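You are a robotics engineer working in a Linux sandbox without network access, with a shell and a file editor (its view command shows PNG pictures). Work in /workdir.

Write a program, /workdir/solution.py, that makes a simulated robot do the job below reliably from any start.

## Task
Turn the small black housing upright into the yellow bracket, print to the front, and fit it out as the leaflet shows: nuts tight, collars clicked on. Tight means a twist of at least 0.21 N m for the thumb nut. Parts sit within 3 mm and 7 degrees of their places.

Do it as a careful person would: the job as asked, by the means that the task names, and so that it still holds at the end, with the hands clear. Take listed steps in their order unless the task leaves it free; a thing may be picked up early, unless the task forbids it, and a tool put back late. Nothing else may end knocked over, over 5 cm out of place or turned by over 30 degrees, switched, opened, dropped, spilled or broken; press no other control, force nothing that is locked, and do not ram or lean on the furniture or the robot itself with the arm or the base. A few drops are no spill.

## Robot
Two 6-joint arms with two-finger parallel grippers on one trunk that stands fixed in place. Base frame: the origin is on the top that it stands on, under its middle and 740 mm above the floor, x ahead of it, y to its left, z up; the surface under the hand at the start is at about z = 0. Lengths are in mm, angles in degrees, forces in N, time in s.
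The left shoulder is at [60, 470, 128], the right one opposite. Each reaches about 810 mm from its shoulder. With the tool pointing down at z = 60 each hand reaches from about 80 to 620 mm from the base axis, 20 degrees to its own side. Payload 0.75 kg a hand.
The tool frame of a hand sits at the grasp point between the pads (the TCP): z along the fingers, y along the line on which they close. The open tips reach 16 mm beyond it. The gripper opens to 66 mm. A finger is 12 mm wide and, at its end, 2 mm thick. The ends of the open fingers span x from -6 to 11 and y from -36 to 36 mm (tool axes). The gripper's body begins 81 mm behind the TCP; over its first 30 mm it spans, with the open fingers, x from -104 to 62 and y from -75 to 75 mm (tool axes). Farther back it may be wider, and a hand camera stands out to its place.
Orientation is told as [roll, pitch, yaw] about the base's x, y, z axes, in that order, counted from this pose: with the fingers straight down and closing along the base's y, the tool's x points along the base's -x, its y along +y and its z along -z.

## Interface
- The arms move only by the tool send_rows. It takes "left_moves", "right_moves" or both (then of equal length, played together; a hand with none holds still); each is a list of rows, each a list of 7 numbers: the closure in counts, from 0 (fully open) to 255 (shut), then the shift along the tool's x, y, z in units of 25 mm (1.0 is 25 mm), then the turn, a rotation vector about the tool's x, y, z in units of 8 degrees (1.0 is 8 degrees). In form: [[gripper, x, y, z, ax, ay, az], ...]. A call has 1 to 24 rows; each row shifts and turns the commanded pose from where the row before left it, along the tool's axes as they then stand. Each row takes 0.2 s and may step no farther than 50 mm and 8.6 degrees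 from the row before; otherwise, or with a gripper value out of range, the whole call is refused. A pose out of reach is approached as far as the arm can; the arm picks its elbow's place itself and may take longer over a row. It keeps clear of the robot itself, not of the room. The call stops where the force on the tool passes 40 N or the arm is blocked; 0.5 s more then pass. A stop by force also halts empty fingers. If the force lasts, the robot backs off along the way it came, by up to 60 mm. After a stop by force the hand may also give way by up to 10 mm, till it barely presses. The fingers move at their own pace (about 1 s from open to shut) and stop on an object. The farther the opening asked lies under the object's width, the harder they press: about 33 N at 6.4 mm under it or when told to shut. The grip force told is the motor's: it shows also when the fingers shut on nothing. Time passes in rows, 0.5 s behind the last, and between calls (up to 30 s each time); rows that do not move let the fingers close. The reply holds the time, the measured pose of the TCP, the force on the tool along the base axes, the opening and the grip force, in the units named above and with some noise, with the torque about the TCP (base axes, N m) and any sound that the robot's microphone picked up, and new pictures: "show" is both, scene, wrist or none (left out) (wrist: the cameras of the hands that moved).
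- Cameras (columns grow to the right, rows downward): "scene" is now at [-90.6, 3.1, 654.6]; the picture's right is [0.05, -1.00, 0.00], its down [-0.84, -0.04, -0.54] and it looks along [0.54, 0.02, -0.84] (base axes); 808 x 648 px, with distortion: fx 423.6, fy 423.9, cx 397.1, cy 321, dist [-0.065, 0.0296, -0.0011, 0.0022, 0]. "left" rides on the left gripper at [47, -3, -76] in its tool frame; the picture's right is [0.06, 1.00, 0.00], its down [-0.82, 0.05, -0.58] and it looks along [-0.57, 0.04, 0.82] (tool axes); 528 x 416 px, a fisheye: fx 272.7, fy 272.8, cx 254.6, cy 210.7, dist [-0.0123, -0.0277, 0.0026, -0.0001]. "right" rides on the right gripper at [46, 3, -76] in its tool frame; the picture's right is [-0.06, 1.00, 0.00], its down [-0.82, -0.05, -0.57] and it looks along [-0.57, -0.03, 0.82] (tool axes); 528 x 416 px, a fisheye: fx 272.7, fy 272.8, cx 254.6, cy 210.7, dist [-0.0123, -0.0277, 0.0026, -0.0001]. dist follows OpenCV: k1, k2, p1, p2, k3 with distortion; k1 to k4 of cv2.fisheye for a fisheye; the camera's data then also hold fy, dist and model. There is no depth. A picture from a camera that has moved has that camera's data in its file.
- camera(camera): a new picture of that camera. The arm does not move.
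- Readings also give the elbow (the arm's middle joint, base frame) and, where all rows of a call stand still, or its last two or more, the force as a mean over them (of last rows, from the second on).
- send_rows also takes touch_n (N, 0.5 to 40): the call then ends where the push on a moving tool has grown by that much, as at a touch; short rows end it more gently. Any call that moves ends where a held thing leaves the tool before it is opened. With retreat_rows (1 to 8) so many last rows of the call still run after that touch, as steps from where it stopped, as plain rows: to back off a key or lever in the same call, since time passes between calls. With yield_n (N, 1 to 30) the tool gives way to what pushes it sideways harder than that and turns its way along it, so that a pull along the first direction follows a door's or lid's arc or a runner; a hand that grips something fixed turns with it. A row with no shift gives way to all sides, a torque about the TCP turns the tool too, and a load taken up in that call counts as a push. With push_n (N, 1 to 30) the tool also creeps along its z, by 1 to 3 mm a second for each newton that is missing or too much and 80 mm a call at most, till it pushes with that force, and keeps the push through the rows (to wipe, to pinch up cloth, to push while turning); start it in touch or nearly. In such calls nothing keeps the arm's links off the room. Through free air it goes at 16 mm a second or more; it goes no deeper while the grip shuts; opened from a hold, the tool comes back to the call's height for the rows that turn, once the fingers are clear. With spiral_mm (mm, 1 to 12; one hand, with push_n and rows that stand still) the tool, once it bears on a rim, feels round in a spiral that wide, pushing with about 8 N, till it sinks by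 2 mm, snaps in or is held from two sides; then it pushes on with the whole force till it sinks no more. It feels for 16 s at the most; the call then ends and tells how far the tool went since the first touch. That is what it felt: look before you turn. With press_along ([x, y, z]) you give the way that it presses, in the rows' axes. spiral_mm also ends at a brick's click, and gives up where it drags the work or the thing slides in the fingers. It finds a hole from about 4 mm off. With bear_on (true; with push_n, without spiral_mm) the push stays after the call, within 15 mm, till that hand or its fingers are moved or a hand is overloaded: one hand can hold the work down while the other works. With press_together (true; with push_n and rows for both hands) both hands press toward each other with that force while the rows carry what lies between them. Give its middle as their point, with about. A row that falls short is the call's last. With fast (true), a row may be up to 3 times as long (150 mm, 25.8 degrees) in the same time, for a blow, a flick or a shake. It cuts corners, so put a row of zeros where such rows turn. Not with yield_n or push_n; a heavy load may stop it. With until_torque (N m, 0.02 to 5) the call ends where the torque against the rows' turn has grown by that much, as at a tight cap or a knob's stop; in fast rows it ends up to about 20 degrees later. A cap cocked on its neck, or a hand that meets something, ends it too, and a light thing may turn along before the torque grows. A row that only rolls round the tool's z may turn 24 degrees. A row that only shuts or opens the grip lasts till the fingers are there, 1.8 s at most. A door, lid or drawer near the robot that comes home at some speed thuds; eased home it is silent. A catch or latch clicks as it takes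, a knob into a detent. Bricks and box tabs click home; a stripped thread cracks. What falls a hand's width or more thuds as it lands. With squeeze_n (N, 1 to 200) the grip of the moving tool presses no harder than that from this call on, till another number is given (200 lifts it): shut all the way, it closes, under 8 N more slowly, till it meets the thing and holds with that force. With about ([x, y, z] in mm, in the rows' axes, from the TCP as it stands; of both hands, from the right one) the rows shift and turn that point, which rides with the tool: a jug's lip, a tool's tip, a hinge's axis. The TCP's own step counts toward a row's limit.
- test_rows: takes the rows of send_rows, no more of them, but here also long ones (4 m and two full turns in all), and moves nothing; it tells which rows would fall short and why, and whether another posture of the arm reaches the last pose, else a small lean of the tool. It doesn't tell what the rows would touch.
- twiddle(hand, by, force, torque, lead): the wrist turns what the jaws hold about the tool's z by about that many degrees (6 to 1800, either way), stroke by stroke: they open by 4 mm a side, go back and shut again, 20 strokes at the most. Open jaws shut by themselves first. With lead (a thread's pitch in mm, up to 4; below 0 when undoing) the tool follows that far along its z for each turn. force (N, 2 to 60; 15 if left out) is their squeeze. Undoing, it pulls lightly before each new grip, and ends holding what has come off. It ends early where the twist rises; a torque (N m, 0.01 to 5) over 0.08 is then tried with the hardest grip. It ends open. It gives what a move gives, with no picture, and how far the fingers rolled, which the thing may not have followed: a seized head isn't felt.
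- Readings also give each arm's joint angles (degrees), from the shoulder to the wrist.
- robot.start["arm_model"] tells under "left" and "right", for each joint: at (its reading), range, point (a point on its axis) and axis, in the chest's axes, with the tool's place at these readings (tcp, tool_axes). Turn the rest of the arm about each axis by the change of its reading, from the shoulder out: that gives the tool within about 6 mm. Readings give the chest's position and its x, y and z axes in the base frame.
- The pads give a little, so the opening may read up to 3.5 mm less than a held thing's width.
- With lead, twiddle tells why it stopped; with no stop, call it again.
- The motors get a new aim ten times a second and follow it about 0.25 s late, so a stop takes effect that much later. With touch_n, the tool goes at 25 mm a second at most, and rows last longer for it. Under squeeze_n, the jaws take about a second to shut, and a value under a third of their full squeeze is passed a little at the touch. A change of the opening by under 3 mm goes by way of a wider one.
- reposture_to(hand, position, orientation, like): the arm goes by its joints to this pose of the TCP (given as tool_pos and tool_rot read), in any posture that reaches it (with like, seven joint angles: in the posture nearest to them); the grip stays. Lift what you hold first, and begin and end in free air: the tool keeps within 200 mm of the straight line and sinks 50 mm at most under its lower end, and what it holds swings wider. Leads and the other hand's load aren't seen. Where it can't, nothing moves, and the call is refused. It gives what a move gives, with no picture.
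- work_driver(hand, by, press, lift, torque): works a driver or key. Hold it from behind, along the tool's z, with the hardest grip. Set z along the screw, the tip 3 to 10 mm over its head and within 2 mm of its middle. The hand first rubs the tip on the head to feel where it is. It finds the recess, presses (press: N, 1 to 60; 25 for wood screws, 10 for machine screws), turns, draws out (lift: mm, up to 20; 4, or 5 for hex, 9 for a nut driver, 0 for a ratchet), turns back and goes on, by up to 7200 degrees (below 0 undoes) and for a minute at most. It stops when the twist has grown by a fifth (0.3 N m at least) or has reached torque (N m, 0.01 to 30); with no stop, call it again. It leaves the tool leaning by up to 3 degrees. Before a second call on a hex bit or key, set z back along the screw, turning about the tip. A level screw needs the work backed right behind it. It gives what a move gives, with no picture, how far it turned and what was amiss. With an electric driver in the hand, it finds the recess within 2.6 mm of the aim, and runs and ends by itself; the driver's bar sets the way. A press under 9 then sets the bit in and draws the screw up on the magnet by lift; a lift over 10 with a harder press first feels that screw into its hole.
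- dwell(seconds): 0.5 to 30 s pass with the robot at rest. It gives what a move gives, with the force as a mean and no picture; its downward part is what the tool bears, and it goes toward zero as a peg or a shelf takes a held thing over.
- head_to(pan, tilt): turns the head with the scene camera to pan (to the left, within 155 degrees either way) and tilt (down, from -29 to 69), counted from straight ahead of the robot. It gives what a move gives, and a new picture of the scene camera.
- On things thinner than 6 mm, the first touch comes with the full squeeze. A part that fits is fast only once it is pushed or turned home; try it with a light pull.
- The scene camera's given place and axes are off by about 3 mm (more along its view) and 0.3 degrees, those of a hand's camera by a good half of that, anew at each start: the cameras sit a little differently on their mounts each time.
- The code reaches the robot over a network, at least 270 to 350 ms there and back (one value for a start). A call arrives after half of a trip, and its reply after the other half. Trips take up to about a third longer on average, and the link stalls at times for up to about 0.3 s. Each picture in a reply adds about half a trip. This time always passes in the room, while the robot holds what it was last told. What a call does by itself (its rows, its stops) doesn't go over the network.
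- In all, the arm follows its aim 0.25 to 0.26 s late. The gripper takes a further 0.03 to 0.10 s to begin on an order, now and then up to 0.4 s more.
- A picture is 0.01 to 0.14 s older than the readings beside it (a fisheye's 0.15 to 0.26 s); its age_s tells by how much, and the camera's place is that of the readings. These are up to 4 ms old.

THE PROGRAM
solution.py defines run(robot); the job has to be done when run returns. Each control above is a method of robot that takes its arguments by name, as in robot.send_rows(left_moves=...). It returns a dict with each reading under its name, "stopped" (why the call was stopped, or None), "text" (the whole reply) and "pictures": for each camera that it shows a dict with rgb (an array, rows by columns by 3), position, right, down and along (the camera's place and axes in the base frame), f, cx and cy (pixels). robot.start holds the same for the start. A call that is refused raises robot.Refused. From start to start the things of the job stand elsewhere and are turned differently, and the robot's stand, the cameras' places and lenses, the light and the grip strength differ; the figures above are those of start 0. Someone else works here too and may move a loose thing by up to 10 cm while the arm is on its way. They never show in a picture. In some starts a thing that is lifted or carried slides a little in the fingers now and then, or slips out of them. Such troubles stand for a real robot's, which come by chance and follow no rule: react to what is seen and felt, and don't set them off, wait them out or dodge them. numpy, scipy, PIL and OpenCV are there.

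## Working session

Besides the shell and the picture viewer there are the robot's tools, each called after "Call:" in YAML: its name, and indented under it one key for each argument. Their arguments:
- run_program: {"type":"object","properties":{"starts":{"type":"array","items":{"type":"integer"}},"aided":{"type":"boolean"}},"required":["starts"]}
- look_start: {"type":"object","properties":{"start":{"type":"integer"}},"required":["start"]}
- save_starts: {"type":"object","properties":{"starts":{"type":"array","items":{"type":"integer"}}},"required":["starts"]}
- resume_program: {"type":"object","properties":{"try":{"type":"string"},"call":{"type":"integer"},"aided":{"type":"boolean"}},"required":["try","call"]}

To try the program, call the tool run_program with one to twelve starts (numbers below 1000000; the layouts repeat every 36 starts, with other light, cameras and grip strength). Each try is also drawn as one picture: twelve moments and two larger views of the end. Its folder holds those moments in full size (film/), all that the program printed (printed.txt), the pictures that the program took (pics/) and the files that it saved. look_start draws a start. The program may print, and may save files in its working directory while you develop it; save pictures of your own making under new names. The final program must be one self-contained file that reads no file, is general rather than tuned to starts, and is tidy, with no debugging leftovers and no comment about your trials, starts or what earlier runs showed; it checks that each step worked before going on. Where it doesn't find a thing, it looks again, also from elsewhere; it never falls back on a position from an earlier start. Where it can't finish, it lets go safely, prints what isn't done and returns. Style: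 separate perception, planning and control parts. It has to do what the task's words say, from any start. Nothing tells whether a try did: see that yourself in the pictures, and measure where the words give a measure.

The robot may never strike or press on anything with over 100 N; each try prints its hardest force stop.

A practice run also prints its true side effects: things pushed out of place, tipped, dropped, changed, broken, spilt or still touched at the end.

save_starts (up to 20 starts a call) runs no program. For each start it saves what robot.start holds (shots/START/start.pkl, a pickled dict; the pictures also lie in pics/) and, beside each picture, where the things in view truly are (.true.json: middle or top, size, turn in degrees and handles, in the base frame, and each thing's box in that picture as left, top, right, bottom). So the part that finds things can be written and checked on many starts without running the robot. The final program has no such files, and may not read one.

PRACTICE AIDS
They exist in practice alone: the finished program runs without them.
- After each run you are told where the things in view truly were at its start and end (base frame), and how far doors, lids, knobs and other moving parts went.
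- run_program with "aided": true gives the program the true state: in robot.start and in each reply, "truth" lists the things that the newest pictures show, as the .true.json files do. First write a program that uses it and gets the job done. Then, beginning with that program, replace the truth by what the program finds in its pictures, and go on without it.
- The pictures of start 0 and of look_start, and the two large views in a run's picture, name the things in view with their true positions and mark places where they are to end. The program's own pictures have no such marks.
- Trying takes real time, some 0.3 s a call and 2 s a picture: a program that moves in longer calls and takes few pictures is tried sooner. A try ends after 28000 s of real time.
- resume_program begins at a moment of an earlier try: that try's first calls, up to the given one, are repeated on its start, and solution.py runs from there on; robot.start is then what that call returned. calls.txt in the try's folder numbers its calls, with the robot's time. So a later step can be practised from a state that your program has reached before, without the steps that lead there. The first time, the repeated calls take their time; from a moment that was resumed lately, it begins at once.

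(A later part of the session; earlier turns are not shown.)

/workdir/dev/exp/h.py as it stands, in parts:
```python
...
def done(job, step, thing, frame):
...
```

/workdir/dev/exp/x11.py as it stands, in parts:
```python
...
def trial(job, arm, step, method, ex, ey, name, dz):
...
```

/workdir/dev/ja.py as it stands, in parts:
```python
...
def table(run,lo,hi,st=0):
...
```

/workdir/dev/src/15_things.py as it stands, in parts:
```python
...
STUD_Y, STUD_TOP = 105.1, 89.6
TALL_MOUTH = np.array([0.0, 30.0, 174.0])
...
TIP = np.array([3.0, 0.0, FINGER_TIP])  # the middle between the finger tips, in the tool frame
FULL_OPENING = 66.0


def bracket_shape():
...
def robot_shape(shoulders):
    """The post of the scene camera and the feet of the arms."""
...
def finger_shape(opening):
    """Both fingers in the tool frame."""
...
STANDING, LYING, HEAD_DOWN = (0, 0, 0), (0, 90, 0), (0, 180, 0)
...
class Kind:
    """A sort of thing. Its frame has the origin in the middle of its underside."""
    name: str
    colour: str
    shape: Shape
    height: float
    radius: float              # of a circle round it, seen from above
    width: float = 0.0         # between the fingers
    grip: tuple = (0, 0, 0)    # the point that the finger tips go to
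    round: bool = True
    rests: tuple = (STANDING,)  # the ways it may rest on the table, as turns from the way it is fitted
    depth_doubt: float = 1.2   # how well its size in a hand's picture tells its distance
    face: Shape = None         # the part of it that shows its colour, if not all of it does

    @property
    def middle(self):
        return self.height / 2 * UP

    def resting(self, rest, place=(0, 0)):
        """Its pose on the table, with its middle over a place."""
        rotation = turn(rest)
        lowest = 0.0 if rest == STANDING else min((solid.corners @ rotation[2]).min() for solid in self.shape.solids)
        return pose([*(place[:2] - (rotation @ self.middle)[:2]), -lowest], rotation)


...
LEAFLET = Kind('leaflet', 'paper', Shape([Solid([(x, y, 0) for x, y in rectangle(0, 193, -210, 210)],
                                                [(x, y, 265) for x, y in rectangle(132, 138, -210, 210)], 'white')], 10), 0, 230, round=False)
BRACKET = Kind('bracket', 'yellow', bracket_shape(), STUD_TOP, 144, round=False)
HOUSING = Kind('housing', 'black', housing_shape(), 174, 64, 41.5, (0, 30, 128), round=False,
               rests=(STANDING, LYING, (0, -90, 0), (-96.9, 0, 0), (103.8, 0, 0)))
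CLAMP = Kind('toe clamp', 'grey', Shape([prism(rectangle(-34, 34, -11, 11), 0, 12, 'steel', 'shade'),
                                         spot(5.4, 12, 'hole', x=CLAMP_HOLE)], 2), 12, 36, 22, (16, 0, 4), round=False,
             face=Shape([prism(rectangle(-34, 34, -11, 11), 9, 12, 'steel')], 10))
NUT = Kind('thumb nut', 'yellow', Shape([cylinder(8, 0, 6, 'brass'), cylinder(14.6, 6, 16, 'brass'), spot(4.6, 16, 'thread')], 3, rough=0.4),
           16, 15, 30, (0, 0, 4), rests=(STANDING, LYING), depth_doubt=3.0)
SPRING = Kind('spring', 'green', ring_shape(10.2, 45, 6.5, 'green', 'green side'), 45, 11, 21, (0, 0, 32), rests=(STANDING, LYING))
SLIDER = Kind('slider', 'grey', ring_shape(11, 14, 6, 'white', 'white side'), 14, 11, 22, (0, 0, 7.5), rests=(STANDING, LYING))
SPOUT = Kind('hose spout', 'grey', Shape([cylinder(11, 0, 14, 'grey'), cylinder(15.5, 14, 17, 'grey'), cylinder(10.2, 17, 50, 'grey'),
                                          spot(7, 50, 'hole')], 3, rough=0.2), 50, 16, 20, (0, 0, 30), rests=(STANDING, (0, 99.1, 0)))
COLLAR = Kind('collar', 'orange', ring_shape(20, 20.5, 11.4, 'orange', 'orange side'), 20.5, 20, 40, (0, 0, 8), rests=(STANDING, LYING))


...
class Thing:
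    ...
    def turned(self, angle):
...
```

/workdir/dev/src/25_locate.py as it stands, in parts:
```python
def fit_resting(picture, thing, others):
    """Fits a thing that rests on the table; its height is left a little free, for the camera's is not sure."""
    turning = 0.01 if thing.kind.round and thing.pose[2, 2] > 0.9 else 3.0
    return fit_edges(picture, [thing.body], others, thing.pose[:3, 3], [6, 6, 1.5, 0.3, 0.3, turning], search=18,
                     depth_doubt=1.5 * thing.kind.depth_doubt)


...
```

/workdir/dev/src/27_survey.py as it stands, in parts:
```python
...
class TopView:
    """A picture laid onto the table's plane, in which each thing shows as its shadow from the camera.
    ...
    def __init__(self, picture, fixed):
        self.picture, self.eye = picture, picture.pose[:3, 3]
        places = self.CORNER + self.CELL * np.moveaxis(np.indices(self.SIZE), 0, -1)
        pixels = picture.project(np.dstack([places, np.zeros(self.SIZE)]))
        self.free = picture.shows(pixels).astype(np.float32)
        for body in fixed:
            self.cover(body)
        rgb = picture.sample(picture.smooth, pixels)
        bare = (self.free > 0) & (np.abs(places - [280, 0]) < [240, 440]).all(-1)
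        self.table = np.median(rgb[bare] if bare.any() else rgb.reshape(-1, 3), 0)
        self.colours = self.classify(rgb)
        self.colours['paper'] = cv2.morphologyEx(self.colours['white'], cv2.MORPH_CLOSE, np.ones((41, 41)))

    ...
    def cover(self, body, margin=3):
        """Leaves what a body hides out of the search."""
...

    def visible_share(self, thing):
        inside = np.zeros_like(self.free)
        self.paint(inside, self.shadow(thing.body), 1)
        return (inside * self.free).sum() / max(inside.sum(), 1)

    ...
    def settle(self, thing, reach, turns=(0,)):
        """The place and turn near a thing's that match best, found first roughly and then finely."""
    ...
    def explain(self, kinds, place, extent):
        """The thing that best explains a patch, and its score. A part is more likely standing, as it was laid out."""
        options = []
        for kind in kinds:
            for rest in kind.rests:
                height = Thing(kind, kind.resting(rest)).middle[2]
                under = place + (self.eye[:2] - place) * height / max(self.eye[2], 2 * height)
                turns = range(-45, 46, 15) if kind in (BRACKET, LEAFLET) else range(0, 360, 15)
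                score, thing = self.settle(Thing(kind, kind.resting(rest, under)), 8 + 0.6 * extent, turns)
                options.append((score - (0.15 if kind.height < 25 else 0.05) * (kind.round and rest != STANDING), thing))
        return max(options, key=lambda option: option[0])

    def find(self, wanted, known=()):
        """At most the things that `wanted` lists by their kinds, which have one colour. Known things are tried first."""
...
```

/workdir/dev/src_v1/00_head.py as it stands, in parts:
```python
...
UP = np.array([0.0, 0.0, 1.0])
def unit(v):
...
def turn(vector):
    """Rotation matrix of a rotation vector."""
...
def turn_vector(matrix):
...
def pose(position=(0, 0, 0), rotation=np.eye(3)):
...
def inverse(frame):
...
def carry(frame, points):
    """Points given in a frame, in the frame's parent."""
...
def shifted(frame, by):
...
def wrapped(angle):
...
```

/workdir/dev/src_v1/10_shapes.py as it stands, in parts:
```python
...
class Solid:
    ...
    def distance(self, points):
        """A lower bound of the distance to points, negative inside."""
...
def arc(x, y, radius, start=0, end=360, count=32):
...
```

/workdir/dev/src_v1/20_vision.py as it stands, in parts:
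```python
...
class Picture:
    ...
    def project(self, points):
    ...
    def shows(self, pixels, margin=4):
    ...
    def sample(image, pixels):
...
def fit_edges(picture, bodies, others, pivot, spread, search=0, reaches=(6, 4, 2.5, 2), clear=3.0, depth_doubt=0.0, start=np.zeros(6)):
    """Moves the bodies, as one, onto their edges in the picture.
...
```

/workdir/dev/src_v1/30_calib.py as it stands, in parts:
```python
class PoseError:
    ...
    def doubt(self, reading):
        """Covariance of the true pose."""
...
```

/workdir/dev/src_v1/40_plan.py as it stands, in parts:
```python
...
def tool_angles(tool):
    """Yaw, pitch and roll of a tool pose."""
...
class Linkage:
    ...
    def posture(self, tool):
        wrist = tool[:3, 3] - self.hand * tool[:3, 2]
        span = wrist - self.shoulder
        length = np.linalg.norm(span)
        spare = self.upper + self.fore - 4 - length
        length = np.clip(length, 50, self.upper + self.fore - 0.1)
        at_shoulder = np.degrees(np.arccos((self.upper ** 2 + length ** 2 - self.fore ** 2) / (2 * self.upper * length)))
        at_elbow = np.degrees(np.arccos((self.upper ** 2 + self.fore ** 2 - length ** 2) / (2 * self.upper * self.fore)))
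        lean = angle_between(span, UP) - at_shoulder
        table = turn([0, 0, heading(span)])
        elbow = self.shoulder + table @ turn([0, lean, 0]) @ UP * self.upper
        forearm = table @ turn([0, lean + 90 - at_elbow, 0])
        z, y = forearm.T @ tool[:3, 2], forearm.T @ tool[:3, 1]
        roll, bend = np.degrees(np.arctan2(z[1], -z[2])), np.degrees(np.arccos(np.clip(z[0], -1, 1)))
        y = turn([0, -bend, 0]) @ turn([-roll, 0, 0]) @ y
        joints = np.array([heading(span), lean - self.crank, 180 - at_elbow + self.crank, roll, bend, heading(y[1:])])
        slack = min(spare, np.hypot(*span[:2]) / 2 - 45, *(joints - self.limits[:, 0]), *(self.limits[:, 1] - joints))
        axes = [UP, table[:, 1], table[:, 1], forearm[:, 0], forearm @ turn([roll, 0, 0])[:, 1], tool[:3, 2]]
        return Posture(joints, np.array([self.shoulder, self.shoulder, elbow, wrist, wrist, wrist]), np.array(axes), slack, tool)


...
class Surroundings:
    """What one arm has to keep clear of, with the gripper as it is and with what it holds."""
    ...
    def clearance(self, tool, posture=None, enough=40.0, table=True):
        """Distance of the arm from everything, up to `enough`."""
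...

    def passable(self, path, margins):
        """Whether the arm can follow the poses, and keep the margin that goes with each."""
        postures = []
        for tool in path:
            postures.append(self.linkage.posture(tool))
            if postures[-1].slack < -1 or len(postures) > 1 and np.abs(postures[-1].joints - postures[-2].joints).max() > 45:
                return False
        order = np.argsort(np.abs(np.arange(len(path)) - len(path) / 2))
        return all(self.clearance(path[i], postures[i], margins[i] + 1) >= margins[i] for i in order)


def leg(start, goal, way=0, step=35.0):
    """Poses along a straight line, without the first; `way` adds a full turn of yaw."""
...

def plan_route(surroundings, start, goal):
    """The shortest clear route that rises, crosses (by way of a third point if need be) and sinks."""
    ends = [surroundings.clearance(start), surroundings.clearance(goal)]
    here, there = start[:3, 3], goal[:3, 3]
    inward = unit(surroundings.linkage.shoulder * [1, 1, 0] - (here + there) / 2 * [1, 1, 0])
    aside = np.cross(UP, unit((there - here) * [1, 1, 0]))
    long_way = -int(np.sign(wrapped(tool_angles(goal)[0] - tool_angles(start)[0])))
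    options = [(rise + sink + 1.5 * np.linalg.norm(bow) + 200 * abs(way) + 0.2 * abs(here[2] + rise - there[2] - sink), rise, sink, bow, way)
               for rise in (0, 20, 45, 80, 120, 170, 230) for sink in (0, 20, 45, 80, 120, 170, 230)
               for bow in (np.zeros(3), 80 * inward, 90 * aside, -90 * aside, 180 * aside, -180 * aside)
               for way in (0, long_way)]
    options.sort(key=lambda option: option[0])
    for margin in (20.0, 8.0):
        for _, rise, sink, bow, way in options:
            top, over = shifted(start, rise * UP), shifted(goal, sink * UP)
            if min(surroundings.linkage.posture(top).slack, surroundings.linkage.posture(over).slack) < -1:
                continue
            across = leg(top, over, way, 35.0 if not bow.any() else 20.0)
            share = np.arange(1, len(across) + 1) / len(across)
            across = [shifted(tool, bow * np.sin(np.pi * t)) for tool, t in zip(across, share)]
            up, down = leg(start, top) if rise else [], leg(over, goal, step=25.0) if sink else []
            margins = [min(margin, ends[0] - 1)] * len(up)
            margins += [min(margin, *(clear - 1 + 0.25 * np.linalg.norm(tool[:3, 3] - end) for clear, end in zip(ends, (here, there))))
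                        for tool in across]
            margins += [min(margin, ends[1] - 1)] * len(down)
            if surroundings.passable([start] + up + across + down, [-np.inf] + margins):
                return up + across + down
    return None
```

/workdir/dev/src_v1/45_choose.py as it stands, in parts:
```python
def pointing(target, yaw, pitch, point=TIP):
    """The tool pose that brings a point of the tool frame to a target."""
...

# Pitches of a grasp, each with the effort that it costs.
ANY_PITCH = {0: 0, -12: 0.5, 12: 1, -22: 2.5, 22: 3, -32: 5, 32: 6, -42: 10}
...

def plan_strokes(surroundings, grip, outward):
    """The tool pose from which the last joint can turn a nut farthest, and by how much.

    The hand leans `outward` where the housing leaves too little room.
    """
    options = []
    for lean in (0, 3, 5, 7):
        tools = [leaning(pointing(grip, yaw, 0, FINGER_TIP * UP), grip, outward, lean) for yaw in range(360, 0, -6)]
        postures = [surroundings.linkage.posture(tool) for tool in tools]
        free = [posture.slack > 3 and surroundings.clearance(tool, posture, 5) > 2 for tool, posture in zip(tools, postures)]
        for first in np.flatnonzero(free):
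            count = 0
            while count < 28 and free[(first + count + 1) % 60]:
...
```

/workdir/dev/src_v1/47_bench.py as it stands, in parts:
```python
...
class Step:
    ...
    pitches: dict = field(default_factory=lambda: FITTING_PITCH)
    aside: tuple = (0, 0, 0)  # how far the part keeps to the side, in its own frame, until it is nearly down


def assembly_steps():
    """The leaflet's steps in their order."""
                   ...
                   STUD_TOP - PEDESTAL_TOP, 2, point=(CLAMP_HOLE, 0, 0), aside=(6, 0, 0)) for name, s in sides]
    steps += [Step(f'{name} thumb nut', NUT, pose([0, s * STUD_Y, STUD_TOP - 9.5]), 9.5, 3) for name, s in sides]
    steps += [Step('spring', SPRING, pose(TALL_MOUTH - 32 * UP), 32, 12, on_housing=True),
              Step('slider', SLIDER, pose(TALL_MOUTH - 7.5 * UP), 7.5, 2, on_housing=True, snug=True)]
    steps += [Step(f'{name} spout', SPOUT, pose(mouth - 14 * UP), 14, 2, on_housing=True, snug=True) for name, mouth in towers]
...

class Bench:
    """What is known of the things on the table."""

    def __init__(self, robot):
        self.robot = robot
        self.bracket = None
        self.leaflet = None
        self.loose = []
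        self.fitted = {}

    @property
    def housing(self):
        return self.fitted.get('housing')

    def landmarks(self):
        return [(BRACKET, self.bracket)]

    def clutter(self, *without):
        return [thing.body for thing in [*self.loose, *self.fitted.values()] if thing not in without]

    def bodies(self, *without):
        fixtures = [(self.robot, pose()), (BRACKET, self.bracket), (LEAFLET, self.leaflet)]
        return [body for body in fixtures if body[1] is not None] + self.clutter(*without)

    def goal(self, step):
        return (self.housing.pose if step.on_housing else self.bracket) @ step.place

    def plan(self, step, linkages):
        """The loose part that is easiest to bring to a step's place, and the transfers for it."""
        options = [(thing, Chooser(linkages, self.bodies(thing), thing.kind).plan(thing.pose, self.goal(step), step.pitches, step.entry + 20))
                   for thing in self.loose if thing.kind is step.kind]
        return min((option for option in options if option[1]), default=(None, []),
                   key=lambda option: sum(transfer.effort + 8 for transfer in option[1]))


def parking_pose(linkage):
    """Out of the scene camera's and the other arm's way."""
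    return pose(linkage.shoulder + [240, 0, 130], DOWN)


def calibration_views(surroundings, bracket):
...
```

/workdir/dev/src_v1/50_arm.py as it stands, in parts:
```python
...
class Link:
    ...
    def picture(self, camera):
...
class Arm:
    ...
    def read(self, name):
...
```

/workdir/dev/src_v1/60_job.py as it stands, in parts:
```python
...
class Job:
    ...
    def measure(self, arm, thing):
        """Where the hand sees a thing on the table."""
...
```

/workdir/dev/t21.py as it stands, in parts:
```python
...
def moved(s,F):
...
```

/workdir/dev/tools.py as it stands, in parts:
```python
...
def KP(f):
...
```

```bash
cd /workdir/dev; python3 - <<'E'
s=open('src/15_things.py').read()
s=s.replace('''    @property
    def spins_freely(self):''','''    @property
    def top(self):
        return max(carry(self.pose, solid.corners)[:, 2].max() for solid in self.kind.shape.solids)

    @property
    def spins_freely(self):''')
s=s.replace("16, 15, 30, (0, 0, 4), rests=(STANDING, LYING), depth_doubt=3.0)","16, 15, 30, (0, 0, 4), rests=(STANDING, LYING, HEAD_DOWN), depth_doubt=3.0)")
s=s.replace("20.5, 20, 40, (0, 0, 8), rests=(STANDING, LYING))","20.5, 20, 40, (0, 0, 8),\n              rests=(STANDING, LYING, HEAD_DOWN))")
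open('src/15_things.py','w').write(s)

s=open('src/40_plan.py').read()
s=s.replace('''        slack = min(spare, np.hypot(*span[:2]) / 2 - 45, *(joints''','''        x, y, z = carry(tool, [-6, 0, -71]) - self.shoulder * [1, 1, 0]
        off_foot = np.linalg.norm([x, y, max(0, z - 62)]) - 170  # the robot keeps its gripper this far from the arm's foot
        slack = min(spare, off_foot, np.hypot(*span[:2]) / 2 - 45, *(joints''')
s=s.replace('''    def passable(self''','''    def lowest(self, tool):
        return (carry(tool, self.spheres[:, :3])[:, 2] - self.spheres[:, 3]).min()

    def passable(self''')
a=s.index('def plan_route')
s=s[:a]+'''def plan_route(surroundings, start, goal):
    """The shortest clear route that rises, crosses (in a bow if need be) and sinks; None if there is none.

    It rather crosses above the height of the loose parts, for they may have been moved.
    """
    ends = [surroundings.clearance(start), surroundings.clearance(goal)]
    here, there = start[:3, 3], goal[:3, 3]
    inward = unit(surroundings.linkage.shoulder * [1, 1, 0] - (here + there) / 2 * [1, 1, 0])
    aside = np.cross(UP, unit((there - here) * [1, 1, 0]))
    long_way = -int(np.sign(wrapped(tool_angles(goal)[0] - tool_angles(start)[0])))
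    low = [60 - surroundings.lowest(end) if np.linalg.norm((there - here)[:2]) > 40 else 0 for end in (start, goal)]
    options = [(rise + sink + 3 * max(0, low[0] - rise) + 3 * max(0, low[1] - sink) + 1.5 * np.linalg.norm(bow) + 200 * abs(way)
                + 0.2 * abs(here[2] + rise - there[2] - sink), rise, sink, bow, way)
               for rise, sink in itertools.product((0, 20, 45, 80, 120, 170, 230), repeat=2)
               for bow in (np.zeros(3), 80 * inward, 90 * aside, -90 * aside, 180 * aside, -180 * aside)
               for way in (0, long_way)]
    options.sort(key=lambda option: option[0])
    for margin in (20.0, 8.0):
        ups = {rise: leg(start, shifted(start, rise * UP)) if rise else [] for _, rise, *_ in options[:1] + options}
        downs = {sink: leg(shifted(goal, sink * UP), goal, step=25.0) if sink else [] for sink in ups}
        ups = {rise: up for rise, up in ups.items() if surroundings.passable(up, [min(margin, ends[0] - 2)] * len(up))}
        downs = {sink: down for sink, down in downs.items() if surroundings.passable(down, [min(margin, ends[1] - 2)] * len(down))}
        for _, rise, sink, bow, way in options:
            if rise not in ups or sink not in downs:
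                continue
            top = shifted(start, rise * UP)
            across = leg(top, shifted(goal, sink * UP), way, 20.0 if bow.any() else 35.0)
            across = [shifted(tool, bow * np.sin(np.pi * (n + 1) / len(across))) for n, tool in enumerate(across)]
            margins = [min(margin, *(clear - 2 + 0.25 * np.linalg.norm(tool[:3, 3] - end) for clear, end in zip(ends, (here, there))))
                       for tool in across]
            if surroundings.passable([top] + across, [-np.inf] + margins):
                return ups[rise] + across + downs[sink]
    return None


'''
s=s.replace("for _, rise, *_ in options[:1] + options}","for rise in heights}").replace("for sink in ups}","for sink in heights}")
s=s.replace("itertools.product((0, 20, 45, 80, 120, 170, 230), repeat=2)","itertools.product(heights, repeat=2)").replace("    low = [60","    heights = (0, 20, 45, 80, 120, 170, 230)\n    low = [60")
s=s.replace("            if postures[-1].slack < -1 or len(postures) > 1 and np.abs(postures[-1].joints - postures[-2].joints).max() > 45:",
"            if postures[-1].slack < min(-1, postures[0].slack) and len(postures) > 1 or jump(postures) > 45:") if 0 else s
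s=s.replace('''        postures = []
        for tool in path:
            postures.append(self.linkage.posture(tool))
            if postures[-1].slack < -1 or len(postures) > 1 and np.abs(postures[-1].joints - postures[-2].joints).max() > 45:
                return False
''','''        postures = []
        for tool, margin in zip(path, margins):
            posture = self.linkage.posture(tool)
            if posture.slack < -1 and np.isfinite(margin) or postures and np.abs(posture.joints - postures[-1].joints).max() > 45:
                return False
            postures.append(posture)
''')
open('src/40_plan.py','w').write(s)

s=open('src/45_choose.py').read()
a=s.index('# Pitches of a grasp'); b=s.index('def plan_strokes')
s=s[:a]+'''# Pitches of a grasp in the thing's frame, each with the effort that it costs.
ANY_PITCH = {0: 0, -12: 0.5, 12: 1, 22: 3, -22: 3.5, 32: 6, -32: 8, 42: 12, -42: 14, -50: 20}
FITTING_PITCH = {0: 0, 12: 0.5, -12: 1.5, 22: 3, 32: 6, -22: 9, -32: 24}  # the flatter the camera looks, the worse it aims
TURNING_PITCH = {-48: 0, 48: 2, -40: 2, 40: 4, -55: 4, 55: 4}
HEAD_DOWN_PITCH = {180 - pitch: effort for pitch, effort in TURNING_PITCH.items()}


def grasps(kind, frame, pitches):
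    """The ways to grip a thing in a pose with the fingers level: their effort, their yaw and the tool's pose in its frame."""
    yaws = range(0, 360, 15) if Thing(kind, frame).spins_freely else (90, 270) if abs(frame[2, 1]) > 0.7 else (0, 180)
    for (pitch, effort), yaw in itertools.product(pitches.items(), yaws):
        grip, tip = np.array(kind.grip, float), TIP
        if kind.round and pitches in (TURNING_PITCH, HEAD_DOWN_PITCH):
            grip[2], tip = max(grip[2], 9) if pitches is TURNING_PITCH else kind.height - 9, TIP - 4 * UP
        yield effort, yaw, pointing(grip, yaw, pitch, tip)


@dataclass
class Transfer:
    side: str
    grasp: np.ndarray  # the tool's pose in the thing's frame
    goal: np.ndarray   # the thing's pose at the end
    effort: float


def total_effort(plan):
    return sum(transfer.effort + 8 for transfer in plan)


class Chooser:
    """Picks the arm and the grasp that take a thing from one pose to another, shunning tool poses that have failed."""

    def __init__(self, linkages, bodies, kind, failed=()):
        self.kind, self.failed = kind, failed
        self.around = {(side, extra): Surroundings(linkage, bodies, min(FULL_OPENING, kind.width + extra))
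                       for side, linkage in linkages.items() for extra in (8, 18)}
        self.known = {}

    def effort(self, side, tool, lift=None):
        """How awkward it is to come down to a tool pose, to pick up or, by `lift`, to put down; infinite if it cannot be done."""
        key = (side, lift, *np.round(tool[:3].ravel(), 1))
        if key not in self.known:
            self.known[key] = self._effort(self.around[side, 8 if lift else 18], tool, lift or 45)
            for step in (difference(tool, failed) for hand, failed in self.failed if hand == side):
                self.known[key] += 30 * np.exp(-np.sum((step / [25, 25, 100, 20, 20, 35]) ** 2))
        return self.known[key]

    @staticmethod
    def _effort(around, tool, lift):
        tools = [tool, shifted(tool, lift * UP)]
        postures = [around.linkage.posture(each) for each in tools]
        slack = min(posture.slack for posture in postures)
        if slack < 4 or tool[2, 2] > -0.55:
            return np.inf
        clear = min(around.clearance(each, posture, 14, table=False) for each, posture in zip(tools, postures))
        if clear < 0:
            return np.inf
        *_, roll, bend, twist = np.abs(postures[0].joints)
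        return 30 / (clear + 1) + 0.4 * max(0, 25 - slack) + 0.03 * roll + 0.02 * twist + 0.4 * max(0, 35 - bend)

    def best(self, start, goal, pitches, lift):
        """The easiest transfer, or None."""
        spins = range(0, 360, 15) if Thing(self.kind, goal).spins_freely else (0,)
        best = Transfer('', pose(), goal, np.inf)
        for side, (base, yaw, grasp) in itertools.product(('left', 'right'), grasps(self.kind, start, pitches)):
            if base < best.effort and (effort := base + self.effort(side, start @ grasp)) < best.effort:
                for end in (goal @ pose(rotation=turn((spin - yaw * self.kind.round) * UP)) for spin in spins):
                    if (total := effort + self.effort(side, end @ grasp, lift)) < best.effort:
                        best = Transfer(side, grasp, end, total)
        return best if best.side else None

    def easiest(self, frame, pitches, lift=None):
        """The least effort of getting at a thing in a pose, and the arm for it."""
        return min((base + self.effort(side, frame @ grasp, lift), side)
                   for side in ('left', 'right') for base, _, grasp in grasps(self.kind, frame, pitches))

    def spots(self, ends, sides):
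        """Free places on the table, the handiest first for a way between two ends and for the arms that serve them."""
        grid = np.array([(x, y, 12.0) for x in range(30, 500, 20) for y in range(-400, 401, 20)])
        around = self.around[sides[0], 8]
        room, headroom = around.room(grid) - self.kind.radius, around.room(grid + 108 * UP)
        cost = 0.3 * np.maximum(0, 50 - room) + 0.15 * np.maximum(0, 120 - headroom)
        cost += 0.01 * sum(np.linalg.norm(grid - end[:3, 3], axis=1) for end in ends)
        for side, easy in zip(sides, (540, 480)):
            reach = np.linalg.norm(grid[:, :2] - self.around[side, 8].linkage.shoulder[:2], axis=1)
            cost += 0.1 * np.maximum(0, reach - easy) + 0.1 * np.maximum(0, 270 - reach)
        cost[room < 18] = np.inf
        for _ in range(12):
            if np.isfinite(cost.min()):
                best = grid[np.argmin(cost)]
                cost[np.linalg.norm(grid - best, axis=1) < 45] = np.inf
                yield best

    def stops(self, spot, rest):
        """The poses in which the thing can rest on a spot."""
        thing = Thing(self.kind, self.kind.resting(rest, spot))
        return [thing.pose] if thing.spins_freely else [thing.turned(yaw).pose for yaw in range(0, 360, 30)]

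    def plan(self, start, goal, pitches, lift, may_go_straight=True):
        """The first transfers toward the goal: one if that does, else two with a stop on the table. Empty if there are none.

        A thing that lies is stood up at the stop; one that stands on its head is laid on its side first.
        """
        upright, head_down = start[2, 2] > 0.9, start[2, 2] < -0.9
        direct = self.best(start, goal, pitches, lift) if upright and may_go_straight else None
        if direct and direct.effort < 28:
            return [direct]
        plans = [[direct]] if direct else []
        first_pitches = ANY_PITCH if upright else HEAD_DOWN_PITCH if head_down else TURNING_PITCH
        efforts, sides = zip(self.easiest(start, first_pitches), self.easiest(goal, pitches, lift))
        for spot in self.spots((start, goal), sides) if np.isfinite(efforts).all() else ():
            for stop in self.stops(spot, LYING if head_down else STANDING):
                second = self.best(stop, pose(spot * [1, 1, 0]), TURNING_PITCH, 30) if head_down else self.best(stop, goal, pitches, lift)
                if first := second and self.best(start, stop, first_pitches, 30):
                    plans.append([first, second])
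            if len(plans) > 2:
                break
        return min(plans, key=total_effort, default=[])

    def ways_down(self, side, tool, in_hand):
        """Poses on the table in which a hand can leave what it holds."""
        for rest in self.kind.rests:
            for spot in self.spots([tool], (side, side)):
                thing = Thing(self.kind, self.kind.resting(rest, spot))
                effort, yaw = min((self.effort(side, thing.turned(yaw).pose @ inverse(in_hand), 30), yaw) for yaw in range(0, 360, 15))
                if np.isfinite(effort):
                    yield thing.turned(yaw).pose


'''+s[b:]
open('src/45_choose.py','w').write(s)
s=open('src/40_plan.py').read()
s=s.replace('''    def lowest(self, tool):''','''    def room(self, points):
        """Distance of each point from everything."""
        return np.min([solid.distance(carry(frame, points)) for solid, frame, _ in self.solids], 0)

    def lowest(self, tool):''')
open('src/40_plan.py','w').write(s)

s=open('src/47_bench.py').read()
a=s.index('class Bench'); b=s.index('def parking_pose')
s=s[:a]+'''class Bench:
    """What is known of the things on the table, and what is still to be done with them."""

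    def __init__(self, linkages):
        self.linkages = linkages
        self.robot = robot_shape([linkage.shoulder for linkage in linkages.values()])
        self.steps = assembly_steps()
        self.bracket = self.leaflet = None
        self.loose = []
        self.fitted = {}
        self.failed = []      # arms and tool poses that have led to trouble
        self.fallen = set()   # kinds of which a part has been lost, and may rest in any way

    @property
    def housing(self):
        return self.fitted.get('housing')

    @property
    def to_do(self):
        return [step for step in self.steps if step.name not in self.fitted]

    def parts(self, kind):
        return [thing for thing in self.loose if thing.kind is kind]

    def lacks(self, kind):
        return len(self.parts(kind)) < sum(step.kind is kind for step in self.to_do)

    def clutter(self, *without):
        return [thing.body for thing in [*self.loose, *self.fitted.values()] if thing not in without]

    def bodies(self, *without):
        return [(self.robot, pose())] + [thing.body for thing in (self.bracket, self.leaflet) if thing] + self.clutter(*without)

    def goal(self, step):
        return (self.housing if step.on_housing else self.bracket).pose @ step.place

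    def take_in(self, picture, own=()):
        """Finds the things in a picture; those that it cannot show stay where they were. Returns its top view."""
        view = TopView(picture, [(self.robot, pose()), *own, *(thing.body for thing in self.fitted.values())])
        if not self.bracket:
            self.bracket = find_bracket(view)
        if self.bracket:
            view.cover(self.bracket.body)
        if not own:
            self.leaflet, = view.find([LEAFLET], [self.leaflet] if self.leaflet else []) or [self.leaflet]
        if self.leaflet:
            view.cover(self.leaflet.body)
        for colour in ('black', 'orange', 'yellow', 'green', 'grey'):
            known = [thing for thing in self.loose if thing.kind.colour == colour]
            hidden = [thing for thing in known if view.visible_share(thing) < 0.7]
            found = view.find([step.kind for step in self.to_do if step.kind.colour == colour], known)
            self.loose = [thing for thing in self.loose if thing not in known] + found
            for thing in hidden:
                if self.lacks(thing.kind) and all(np.linalg.norm(thing.middle - other.middle) > 20 for other in found):
                    self.loose.append(thing)
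        return view

    def chooser(self, thing, more=()):
        return Chooser(self.linkages, self.bodies(thing) + list(more), thing.kind, self.failed)

    def plan(self, step):
        """The loose part that is easiest to bring to a step's place, and the transfers for it."""
        options = [(thing, self.chooser(thing).plan(thing.pose, self.goal(step), step.pitches, step.entry + 20)) for thing in self.parts(step.kind)]
        return min((option for option in options if option[1]), default=(None, []), key=lambda option: total_effort(option[1]))

    def plan_clearing(self):
        """A part that the upright housing would put out of reach, and a transfer that takes it elsewhere first."""
        housing = [(HOUSING.shape, self.goal(self.steps[0]))]
        for thing in self.loose:
            chooser = self.chooser(thing, housing)
            if thing.kind is not HOUSING and thing.pose[2, 2] > 0.9 and chooser.easiest(thing.pose, ANY_PITCH)[0] > 40:
                side = self.chooser(thing).easiest(thing.pose, ANY_PITCH)[1]
                for spot in chooser.spots([thing.pose], (side, side)):
                    for stop in chooser.stops(spot, STANDING):
                        if chooser.easiest(stop, ANY_PITCH)[0] < 12 and (transfer := self.chooser(thing).best(thing.pose, stop, ANY_PITCH, 30)):
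                            return thing, transfer
        return None, None

    def views_of(self, target):
        """Arms and tool poses from which a hand's camera sees a point, the steepest first."""
        bodies = self.bodies()
        around = {side: Surroundings(linkage, bodies, FULL_OPENING) for side, linkage in self.linkages.items()}
        for pitch, yaw, side in itertools.product((15, -10, 35, -30), (0, 45, -45, 90, -90, 135, -135, 180), around):
            view = pointing(target, yaw, pitch, CAMERA + 190 * SIGHT)
            eye = carry(view, CAMERA)
            if (around[side].linkage.posture(view).slack > 8 and around[side].clearance(view) > 20
                    and around[side].room(np.linspace(eye, target, 16)[:-3]).min() > 5):
                yield side, view

    def hiding_places(self, view):
        """Points of the table that a top view does not show, each standing for those around it."""
        grid = np.array([(x, y, 10.0) for x in range(-120, 640, 20) for y in range(-540, 541, 20)])
        hidden = grid[~view.shows(grid) & (Surroundings(None, self.bodies(), 0).room(grid) > 12)]
        while len(hidden):
            near = np.linalg.norm(hidden[:, None] - hidden, axis=2) < 110
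            best = np.argmax(np.minimum(near.sum(1), 12) - 0.02 * np.linalg.norm(hidden - self.bracket.pose[:3, 3], axis=1))
            yield hidden[best]
            hidden = hidden[~near[best]]


'''+s[b:]
s=s.replace('''    aside: tuple = (0, 0, 0)  # how far the part keeps to the side, in its own frame, until it is nearly down
''','''    aside: tuple = (0, 0, 0)  # how far the part keeps to the side, in its own frame, until it is nearly down
    sinks: float = 0.0        # how far it goes on down after the hand has left it
''')
s=s.replace("pose([0, s * STUD_Y, STUD_TOP - 9.5]), 9.5, 3)","pose([0, s * STUD_Y, STUD_TOP - 9.5]), 9.5, 3, sinks=7.5)")
s=s.replace("32, 12, on_housing=True),","32, 12, on_housing=True, sinks=41.5),").replace("7.5, 2, on_housing=True, snug=True)]","7.5, 2, on_housing=True, snug=True, sinks=21.5)]")
open('src/47_bench.py','w').write(s)

s=open('src/15_things.py').read()
s=s.replace("FULL_OPENING = 66.0\n","FULL_OPENING = 66.0\nCAMERA, SIGHT = np.array([47.0, 0.0, -76.0]), np.array([-0.57, 0.0, 0.82])  # roughly, in the tool frame\n")
open('src/15_things.py','w').write(s)

s=open('src/27_survey.py').read()
s=s.replace('''        self.free = picture.shows(pixels).astype(np.float32)
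''','''        self.free = np.float32(picture.shows(pixels) & (np.linalg.norm(places - self.eye[:2], axis=-1) < 3 * self.eye[2]))
''')
s=s.replace('''    def visible_share(self, thing):''','''    def shows(self, points):
        cells = np.clip((points[:, :2] - self.CORNER) / self.CELL, 0, self.SIZE - 1).astype(int)
        return self.free[cells[:, 0], cells[:, 1]] > 0

    def visible_share(self, thing):''')
s=s.replace("            for rest in kind.rests:\n","            for rest in (rest for rest in kind.rests if rest != HEAD_DOWN):\n")
s+='''

def find_bracket(view):
    for bracket in view.find([BRACKET]):
        fit = fit_edges(view.picture, [bracket.body], [], bracket.pose[:3, 3], [10, 10, 0.01, 0.01, 0.01, 3], reaches=(4, 3, 2, 1.5))
        return Thing(BRACKET, fit.motion @ bracket.pose)
    return None


def locate(picture, thing, others, any_rest):
    """Where a hand's picture shows a thing that was thought to rest near a pose, or None.

    Its colour tells roughly where it is, its edges tell exactly, and also which way up if that is in doubt.
    """
    kind, guesses, search = thing.kind, [thing], 18
    if kind is not HOUSING and thing.pose[2, 3] < kind.height + 5:
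        view, search = TopView(picture, others), 5
        trials = [view.settle(thing, 40, range(-45, 46, 15))]
        trials += [view.settle(Thing(kind, kind.resting(rest, trials[0][1].middle)), 20, range(0, 360, 15)) for rest in kind.rests * any_rest]
        log('   silhouettes', [round(score, 2) for score, _ in trials])
        guesses = [guess for score, guess in trials if score > max(0.5, max(trial[0] for trial in trials) - 0.15)]
    fits = [(fit_resting(picture, guess, others, search), guess) for guess in guesses]
    log('   edges', [(round(fit.score, 2), fit.count, fit.step) for fit, _ in fits])
    fit, guess = max(fits, key=lambda pair: pair[0].score, default=(None, None))
    return Thing(kind, fit.motion @ guess.pose) if fit and fit.score > (0.25 if search == 5 else 0.4) else None


def shows_in_bore(picture, kind, mouth):
    """Whether the spring or the slider is seen down in a tower."""
    def colours(radii):
        points = [mouth + [x, y, 0] for radius in radii for x, y in arc(0, 0, radius)]
        return picture.sample(picture.smooth, picture.project(points)[None])[0] + 8

    inside, rim = colours((3, 5, 7, 9)), np.median(colours((13, 14)), 0)
    if kind is SPRING:
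        return np.percentile(inside[:, 1] / inside[:, 0], 75) > 1.25 * rim[1] / rim[0]
    return np.percentile(inside.sum(1), 85) > 1.4 * rim.sum()


'''
open('src/27_survey.py','w').write(s)
s=open('src/25_locate.py').read()
s=s.replace("def fit_resting(picture, thing, others):","def fit_resting(picture, thing, others, search):")
s=s.replace('''    turning = 0.01 if thing.kind.round and thing.pose[2, 2] > 0.9 else 3.0
    return fit_edges(picture, [thing.body], others, thing.pose[:3, 3], [6, 6, 1.5, 0.3, 0.3, turning], search=18,
                     depth_doubt=1.5 * thing.kind.depth_doubt)''','''    spread = [1 + search / 4, 1 + search / 4, 1.5, 0.3, 0.3, 0.01 if thing.spins_freely else 3.0]
    return fit_edges(picture, [thing.body], others, thing.middle, spread, search, depth_doubt=1.5 * thing.kind.depth_doubt)''')
open('src/25_locate.py','w').write(s)
E
cat > t33.py <<'E'
exec(open('/workdir/dev/pre.py').read())
LOG=[]
def log(*a): LOG.append(a)
K={k.name:k for k in (HOUSING,CLAMP,NUT,SPRING,SLIDER,SPOUT,COLLAR)}
rng=np.random.default_rng(0); R=robot_shape([(60,470,128),(60,-470,128)]); ims=[]
for f in sorted(glob.glob('/workdir/runs/02[01]*/k*measure.pkl')):
    p=KP(f); k=K[p.kind]
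    if k is HOUSING: continue
    oth=[(BRACKET.shape,p.B),(finger_shape(p.w),p.tool),(R,pose())]; LOG.clear()
    T=Thing(k,shifted(p.thing,[*rng.normal(0,8,2),0])).turned(rng.normal(0,5)); t0=time.time()
    r=locate(p,T,oth,False); r2=locate(p,T,oth,True)
    print(f.split('/')[-2][4:],k.name[-6:],r and (r.pose[:3,3]-p.thing[:3,3]).round(1),r and not k.round and turn_vector(r.pose[:3,:3]@p.thing[:3,:3].T).round(1),r2 and round(r2.pose[2,2]),LOG[2][1],[x[0] for x in LOG[3][1]],round(time.time()-t0,1))
for f in sorted(glob.glob('/workdir/runs/02[01]*/k*after.pkl')):
    p=KP(f)
    if K[p.kind] in(SPRING,SLIDER,HOUSING): print(p.kind[:4],*[int(shows_in_bore(p,k,carry(p.H,TALL_MOUTH))) for k in(SPRING,SLIDER)],end=' | ')
E
python3 t33.py
```

```text
start13  clamp [-0.   0.  -0.4] [-0.1  0.   0. ] 1 [0.9, 0.91] [0.87, 0.92] 1.1
start2  clamp [-0.1 -0.1  0.4] [ 0.1 -0.   0. ] 1 [0.9, 0.89] [0.85, 0.85] 1.0
start2  clamp [ 0.1 -0.2 -0.1] [-0.1 -0.  -0. ] 1 [0.91, 0.92] [0.94, 0.94] 1.0
start2 mb nut [-0.3 -0.2  0.1] False 1 [0.91, 0.9, 0.83, 0.92] [0.86, 0.87, 0.61, 0.55] 1.0
start2 mb nut [-0.2 -0.3  0.2] False 1 [0.75, 0.75, 0.66, 0.8] [1.0, 1.0, 0.57, 0.77] 1.0
start5  clamp [ 0.2  0.1 -0.3] [ 0.1 -0.1  0. ] 1 [0.89, 0.88] [0.93, 0.91] 1.0
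start5  clamp [-0.4  0.1  0.6] [0. 0. 0.] 1 [0.93, 0.93] [0.94, 0.94] 1.0
start5 mb nut [-0.2 -0.4  0.1] False 1 [0.91, 0.9, 0.81, 0.92] [0.85, 0.83, 0.54, 0.61] 1.0
start5 mb nut [-0.2 -0.4 -0. ] False 1 [0.9, 0.9, 0.78, 0.9] [0.86, 0.86, 0.58, 0.58] 1.2
start5 mb nut [0.  0.1 0.2] False 1 [0.91, 0.91, 0.88, 0.93] [0.99, 0.97, 0.6, 0.57] 1.1
start5 spring [ 0.1 -0.  -0.2] False 1 [0.92, 0.92, 0.75] [0.87, 0.88] 0.9
start5 slider [ 0. -0.  0.] False 1 [0.69, 0.69, 0.72] [0.82, 0.81, 0.29] 0.9
start5  spout [0.2 0.1 0. ] False 1 [0.93, 0.93, 0.77] [0.85, 0.84] 1.1
start8  clamp [-0.2  0.1  0.7] [-0.  -0.2  0. ] 1 [0.92, 0.93] [0.97, 0.97] 0.9
start8  clamp [-0.   0.   0.1] [-0. -0. -0.] 1 [0.88, 0.88] [0.9, 0.89] 0.9
start8  clamp [-0.   0.  -0.6] [-0.  0. -0.] 1 [0.92, 0.91] [0.96, 0.96] 0.9
start8 mb nut [-0.2 -0.4 -0. ] False 1 [0.9, 0.9, 0.81, 0.92] [0.85, 0.84, 0.64, 0.51] 1.0
start8 mb nut [-0.1  0.2  0.6] False 1 [0.91, 0.89, 0.85, 0.8] [0.96, 0.96, 0.39, 0.54] 0.9
start10 spring [-0.1  0.1  0.9] False 1 [0.9, 0.89, 0.68] [0.9, 0.89] 0.8
start10 slider [-0.1 -0.  -0. ] False 1 [0.63, 0.63, 0.66] [0.95, 0.93, 0.34] 0.9
start10  spout [ 0.2  0.1 -0.2] False 1 [0.93, 0.91, 0.79] [0.9, 0.92, 0.6] 1.2
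start10  spout [0.  0.1 0.3] False 1 [0.75, 0.75, 0.52] [0.91, 0.9] 1.0
start10 collar [ 0.1 -0.  -0.2] False -1 [0.79, 0.78, 0.7, 0.78] [0.71, 0.69, 0.2, 1.0] 1.5
start10 collar None None None [0.33, 0.33, 0.32, 0.33] [] 0.5
start13  clamp [-0.  -0.   0.1] [0. 0. 0.] 1 [0.91, 0.91] [0.92, 0.93] 1.0
start13  clamp [-0.  -0.  -0.9] [ 0.1  0.  -0. ] 1 [0.89, 0.87] [0.96, 0.96] 1.0
start13 mb nut [-0.   0.   0.1] False 1 [0.91, 0.91, 0.8, 0.93] [0.86, 0.83, 0.64, 0.56] 1.1
start13 mb nut [ 0.2 -0.1  0.2] False 1 [0.92, 0.92, 0.79, 0.91] [0.9, 0.89, 0.53, 0.62] 1.0
start13 mb nut [0.1 0.2 0.4] False 1 [0.64, 0.64, 0.76, 0.68] [0.98, 1.0, 0.61, 0.67] 1.0
start16  clamp [-0.   0.1 -0.2] [ 0.1  0.1 -0. ] 1 [0.89, 0.89] [0.92, 0.92] 1.0
start19  clamp [ 0.  -0.1 -0.1] [-0.2 -0.1  0. ] 1 [0.91, 0.92] [0.96, 0.95] 1.0
start19  clamp [ 0.   0.  -0.5] [ 0.  0. -0.] 1 [0.91, 0.92] [0.89, 0.89] 1.0
start19  clamp None None None [0.43, 0.7] [0.09] 0.7
start19  clamp [-0. -0. -0.] [-0.2  0.   0. ] 1 [0.92, 0.92] [0.92, 0.92] 0.9
start19  clamp [ 0.  -0.  -0.1] [-0.  0.  0.] 1 [0.92, 0.92] [0.84, 0.85] 0.9
start19 mb nut [ 0.  -0.1  0.2] False 1 [0.91, 0.91, 0.82, 0.93] [0.84, 0.83, 0.57, 0.52] 1.0
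start19 mb nut [ 0.1 -0.   0.2] False 1 [0.94, 0.94, 0.86, 0.9] [0.98, 0.98, 0.68, 0.6] 0.9
start3 spring [ 0.  -0.1 -0.2] False 1 [0.9, 0.92, 0.77] [0.96, 0.94] 0.7
start3 slider [ 0.1 -0.1 -0.1] False 1 [0.7, 0.7, 0.71] [0.91, 0.89, 0.23] 0.9
start3  spout None None 1 [0.2, 0.63, 0.45] [0.8] 0.7
start3  spout [ 0.  -0.1  0.4] False 1 [0.81, 0.81, 0.58] [0.77, 0.71] 1.0
start3  spout [ 0.2 -0.1  0.8] False 1 [0.85, 0.85, 0.54] [0.98, 0.98] 0.9
start3 collar [ 0.1  0.  -0.1] False -1 [0.81, 0.82, 0.74, 0.82] [0.75, 0.74, 0.26, 1.0] 1.1
start3 collar [-0.  -0.   0.8] False -1 [0.71, 0.71, 0.53, 0.71] [0.56, 0.55, 1.0] 1.1
start5 spring [0.  0.1 0.1] False 1 [0.91, 0.91, 0.62] [0.93, 0.93] 0.9
start5 slider [-0.1  0.1  0.3] False 1 [0.69, 0.69, 0.72] [0.79, 0.75, 0.25] 0.9
start5  spout [0.1 0.  0. ] False 1 [0.93, 0.93, 0.79] [0.84, 0.86, 0.55] 1.2
start5  spout [ 0.2 -0.3 -0.4] False 1 [0.82, 0.82, 0.74] [0.76, 0.77, 0.33] 1.1
hous 0 0 | hous 0 0 | hous 0 0 | spri 1 0 | slid 0 1 | hous 0 0 | hous 0 0 | spri 1 0 | slid 0 0 | hous 0 0 | hous 0 0 | hous 0 0 | hous 0 0 | spri 1 0 | slid 0 1 | hous 0 0 | spri 1 0 | slid 0 1 | 
```

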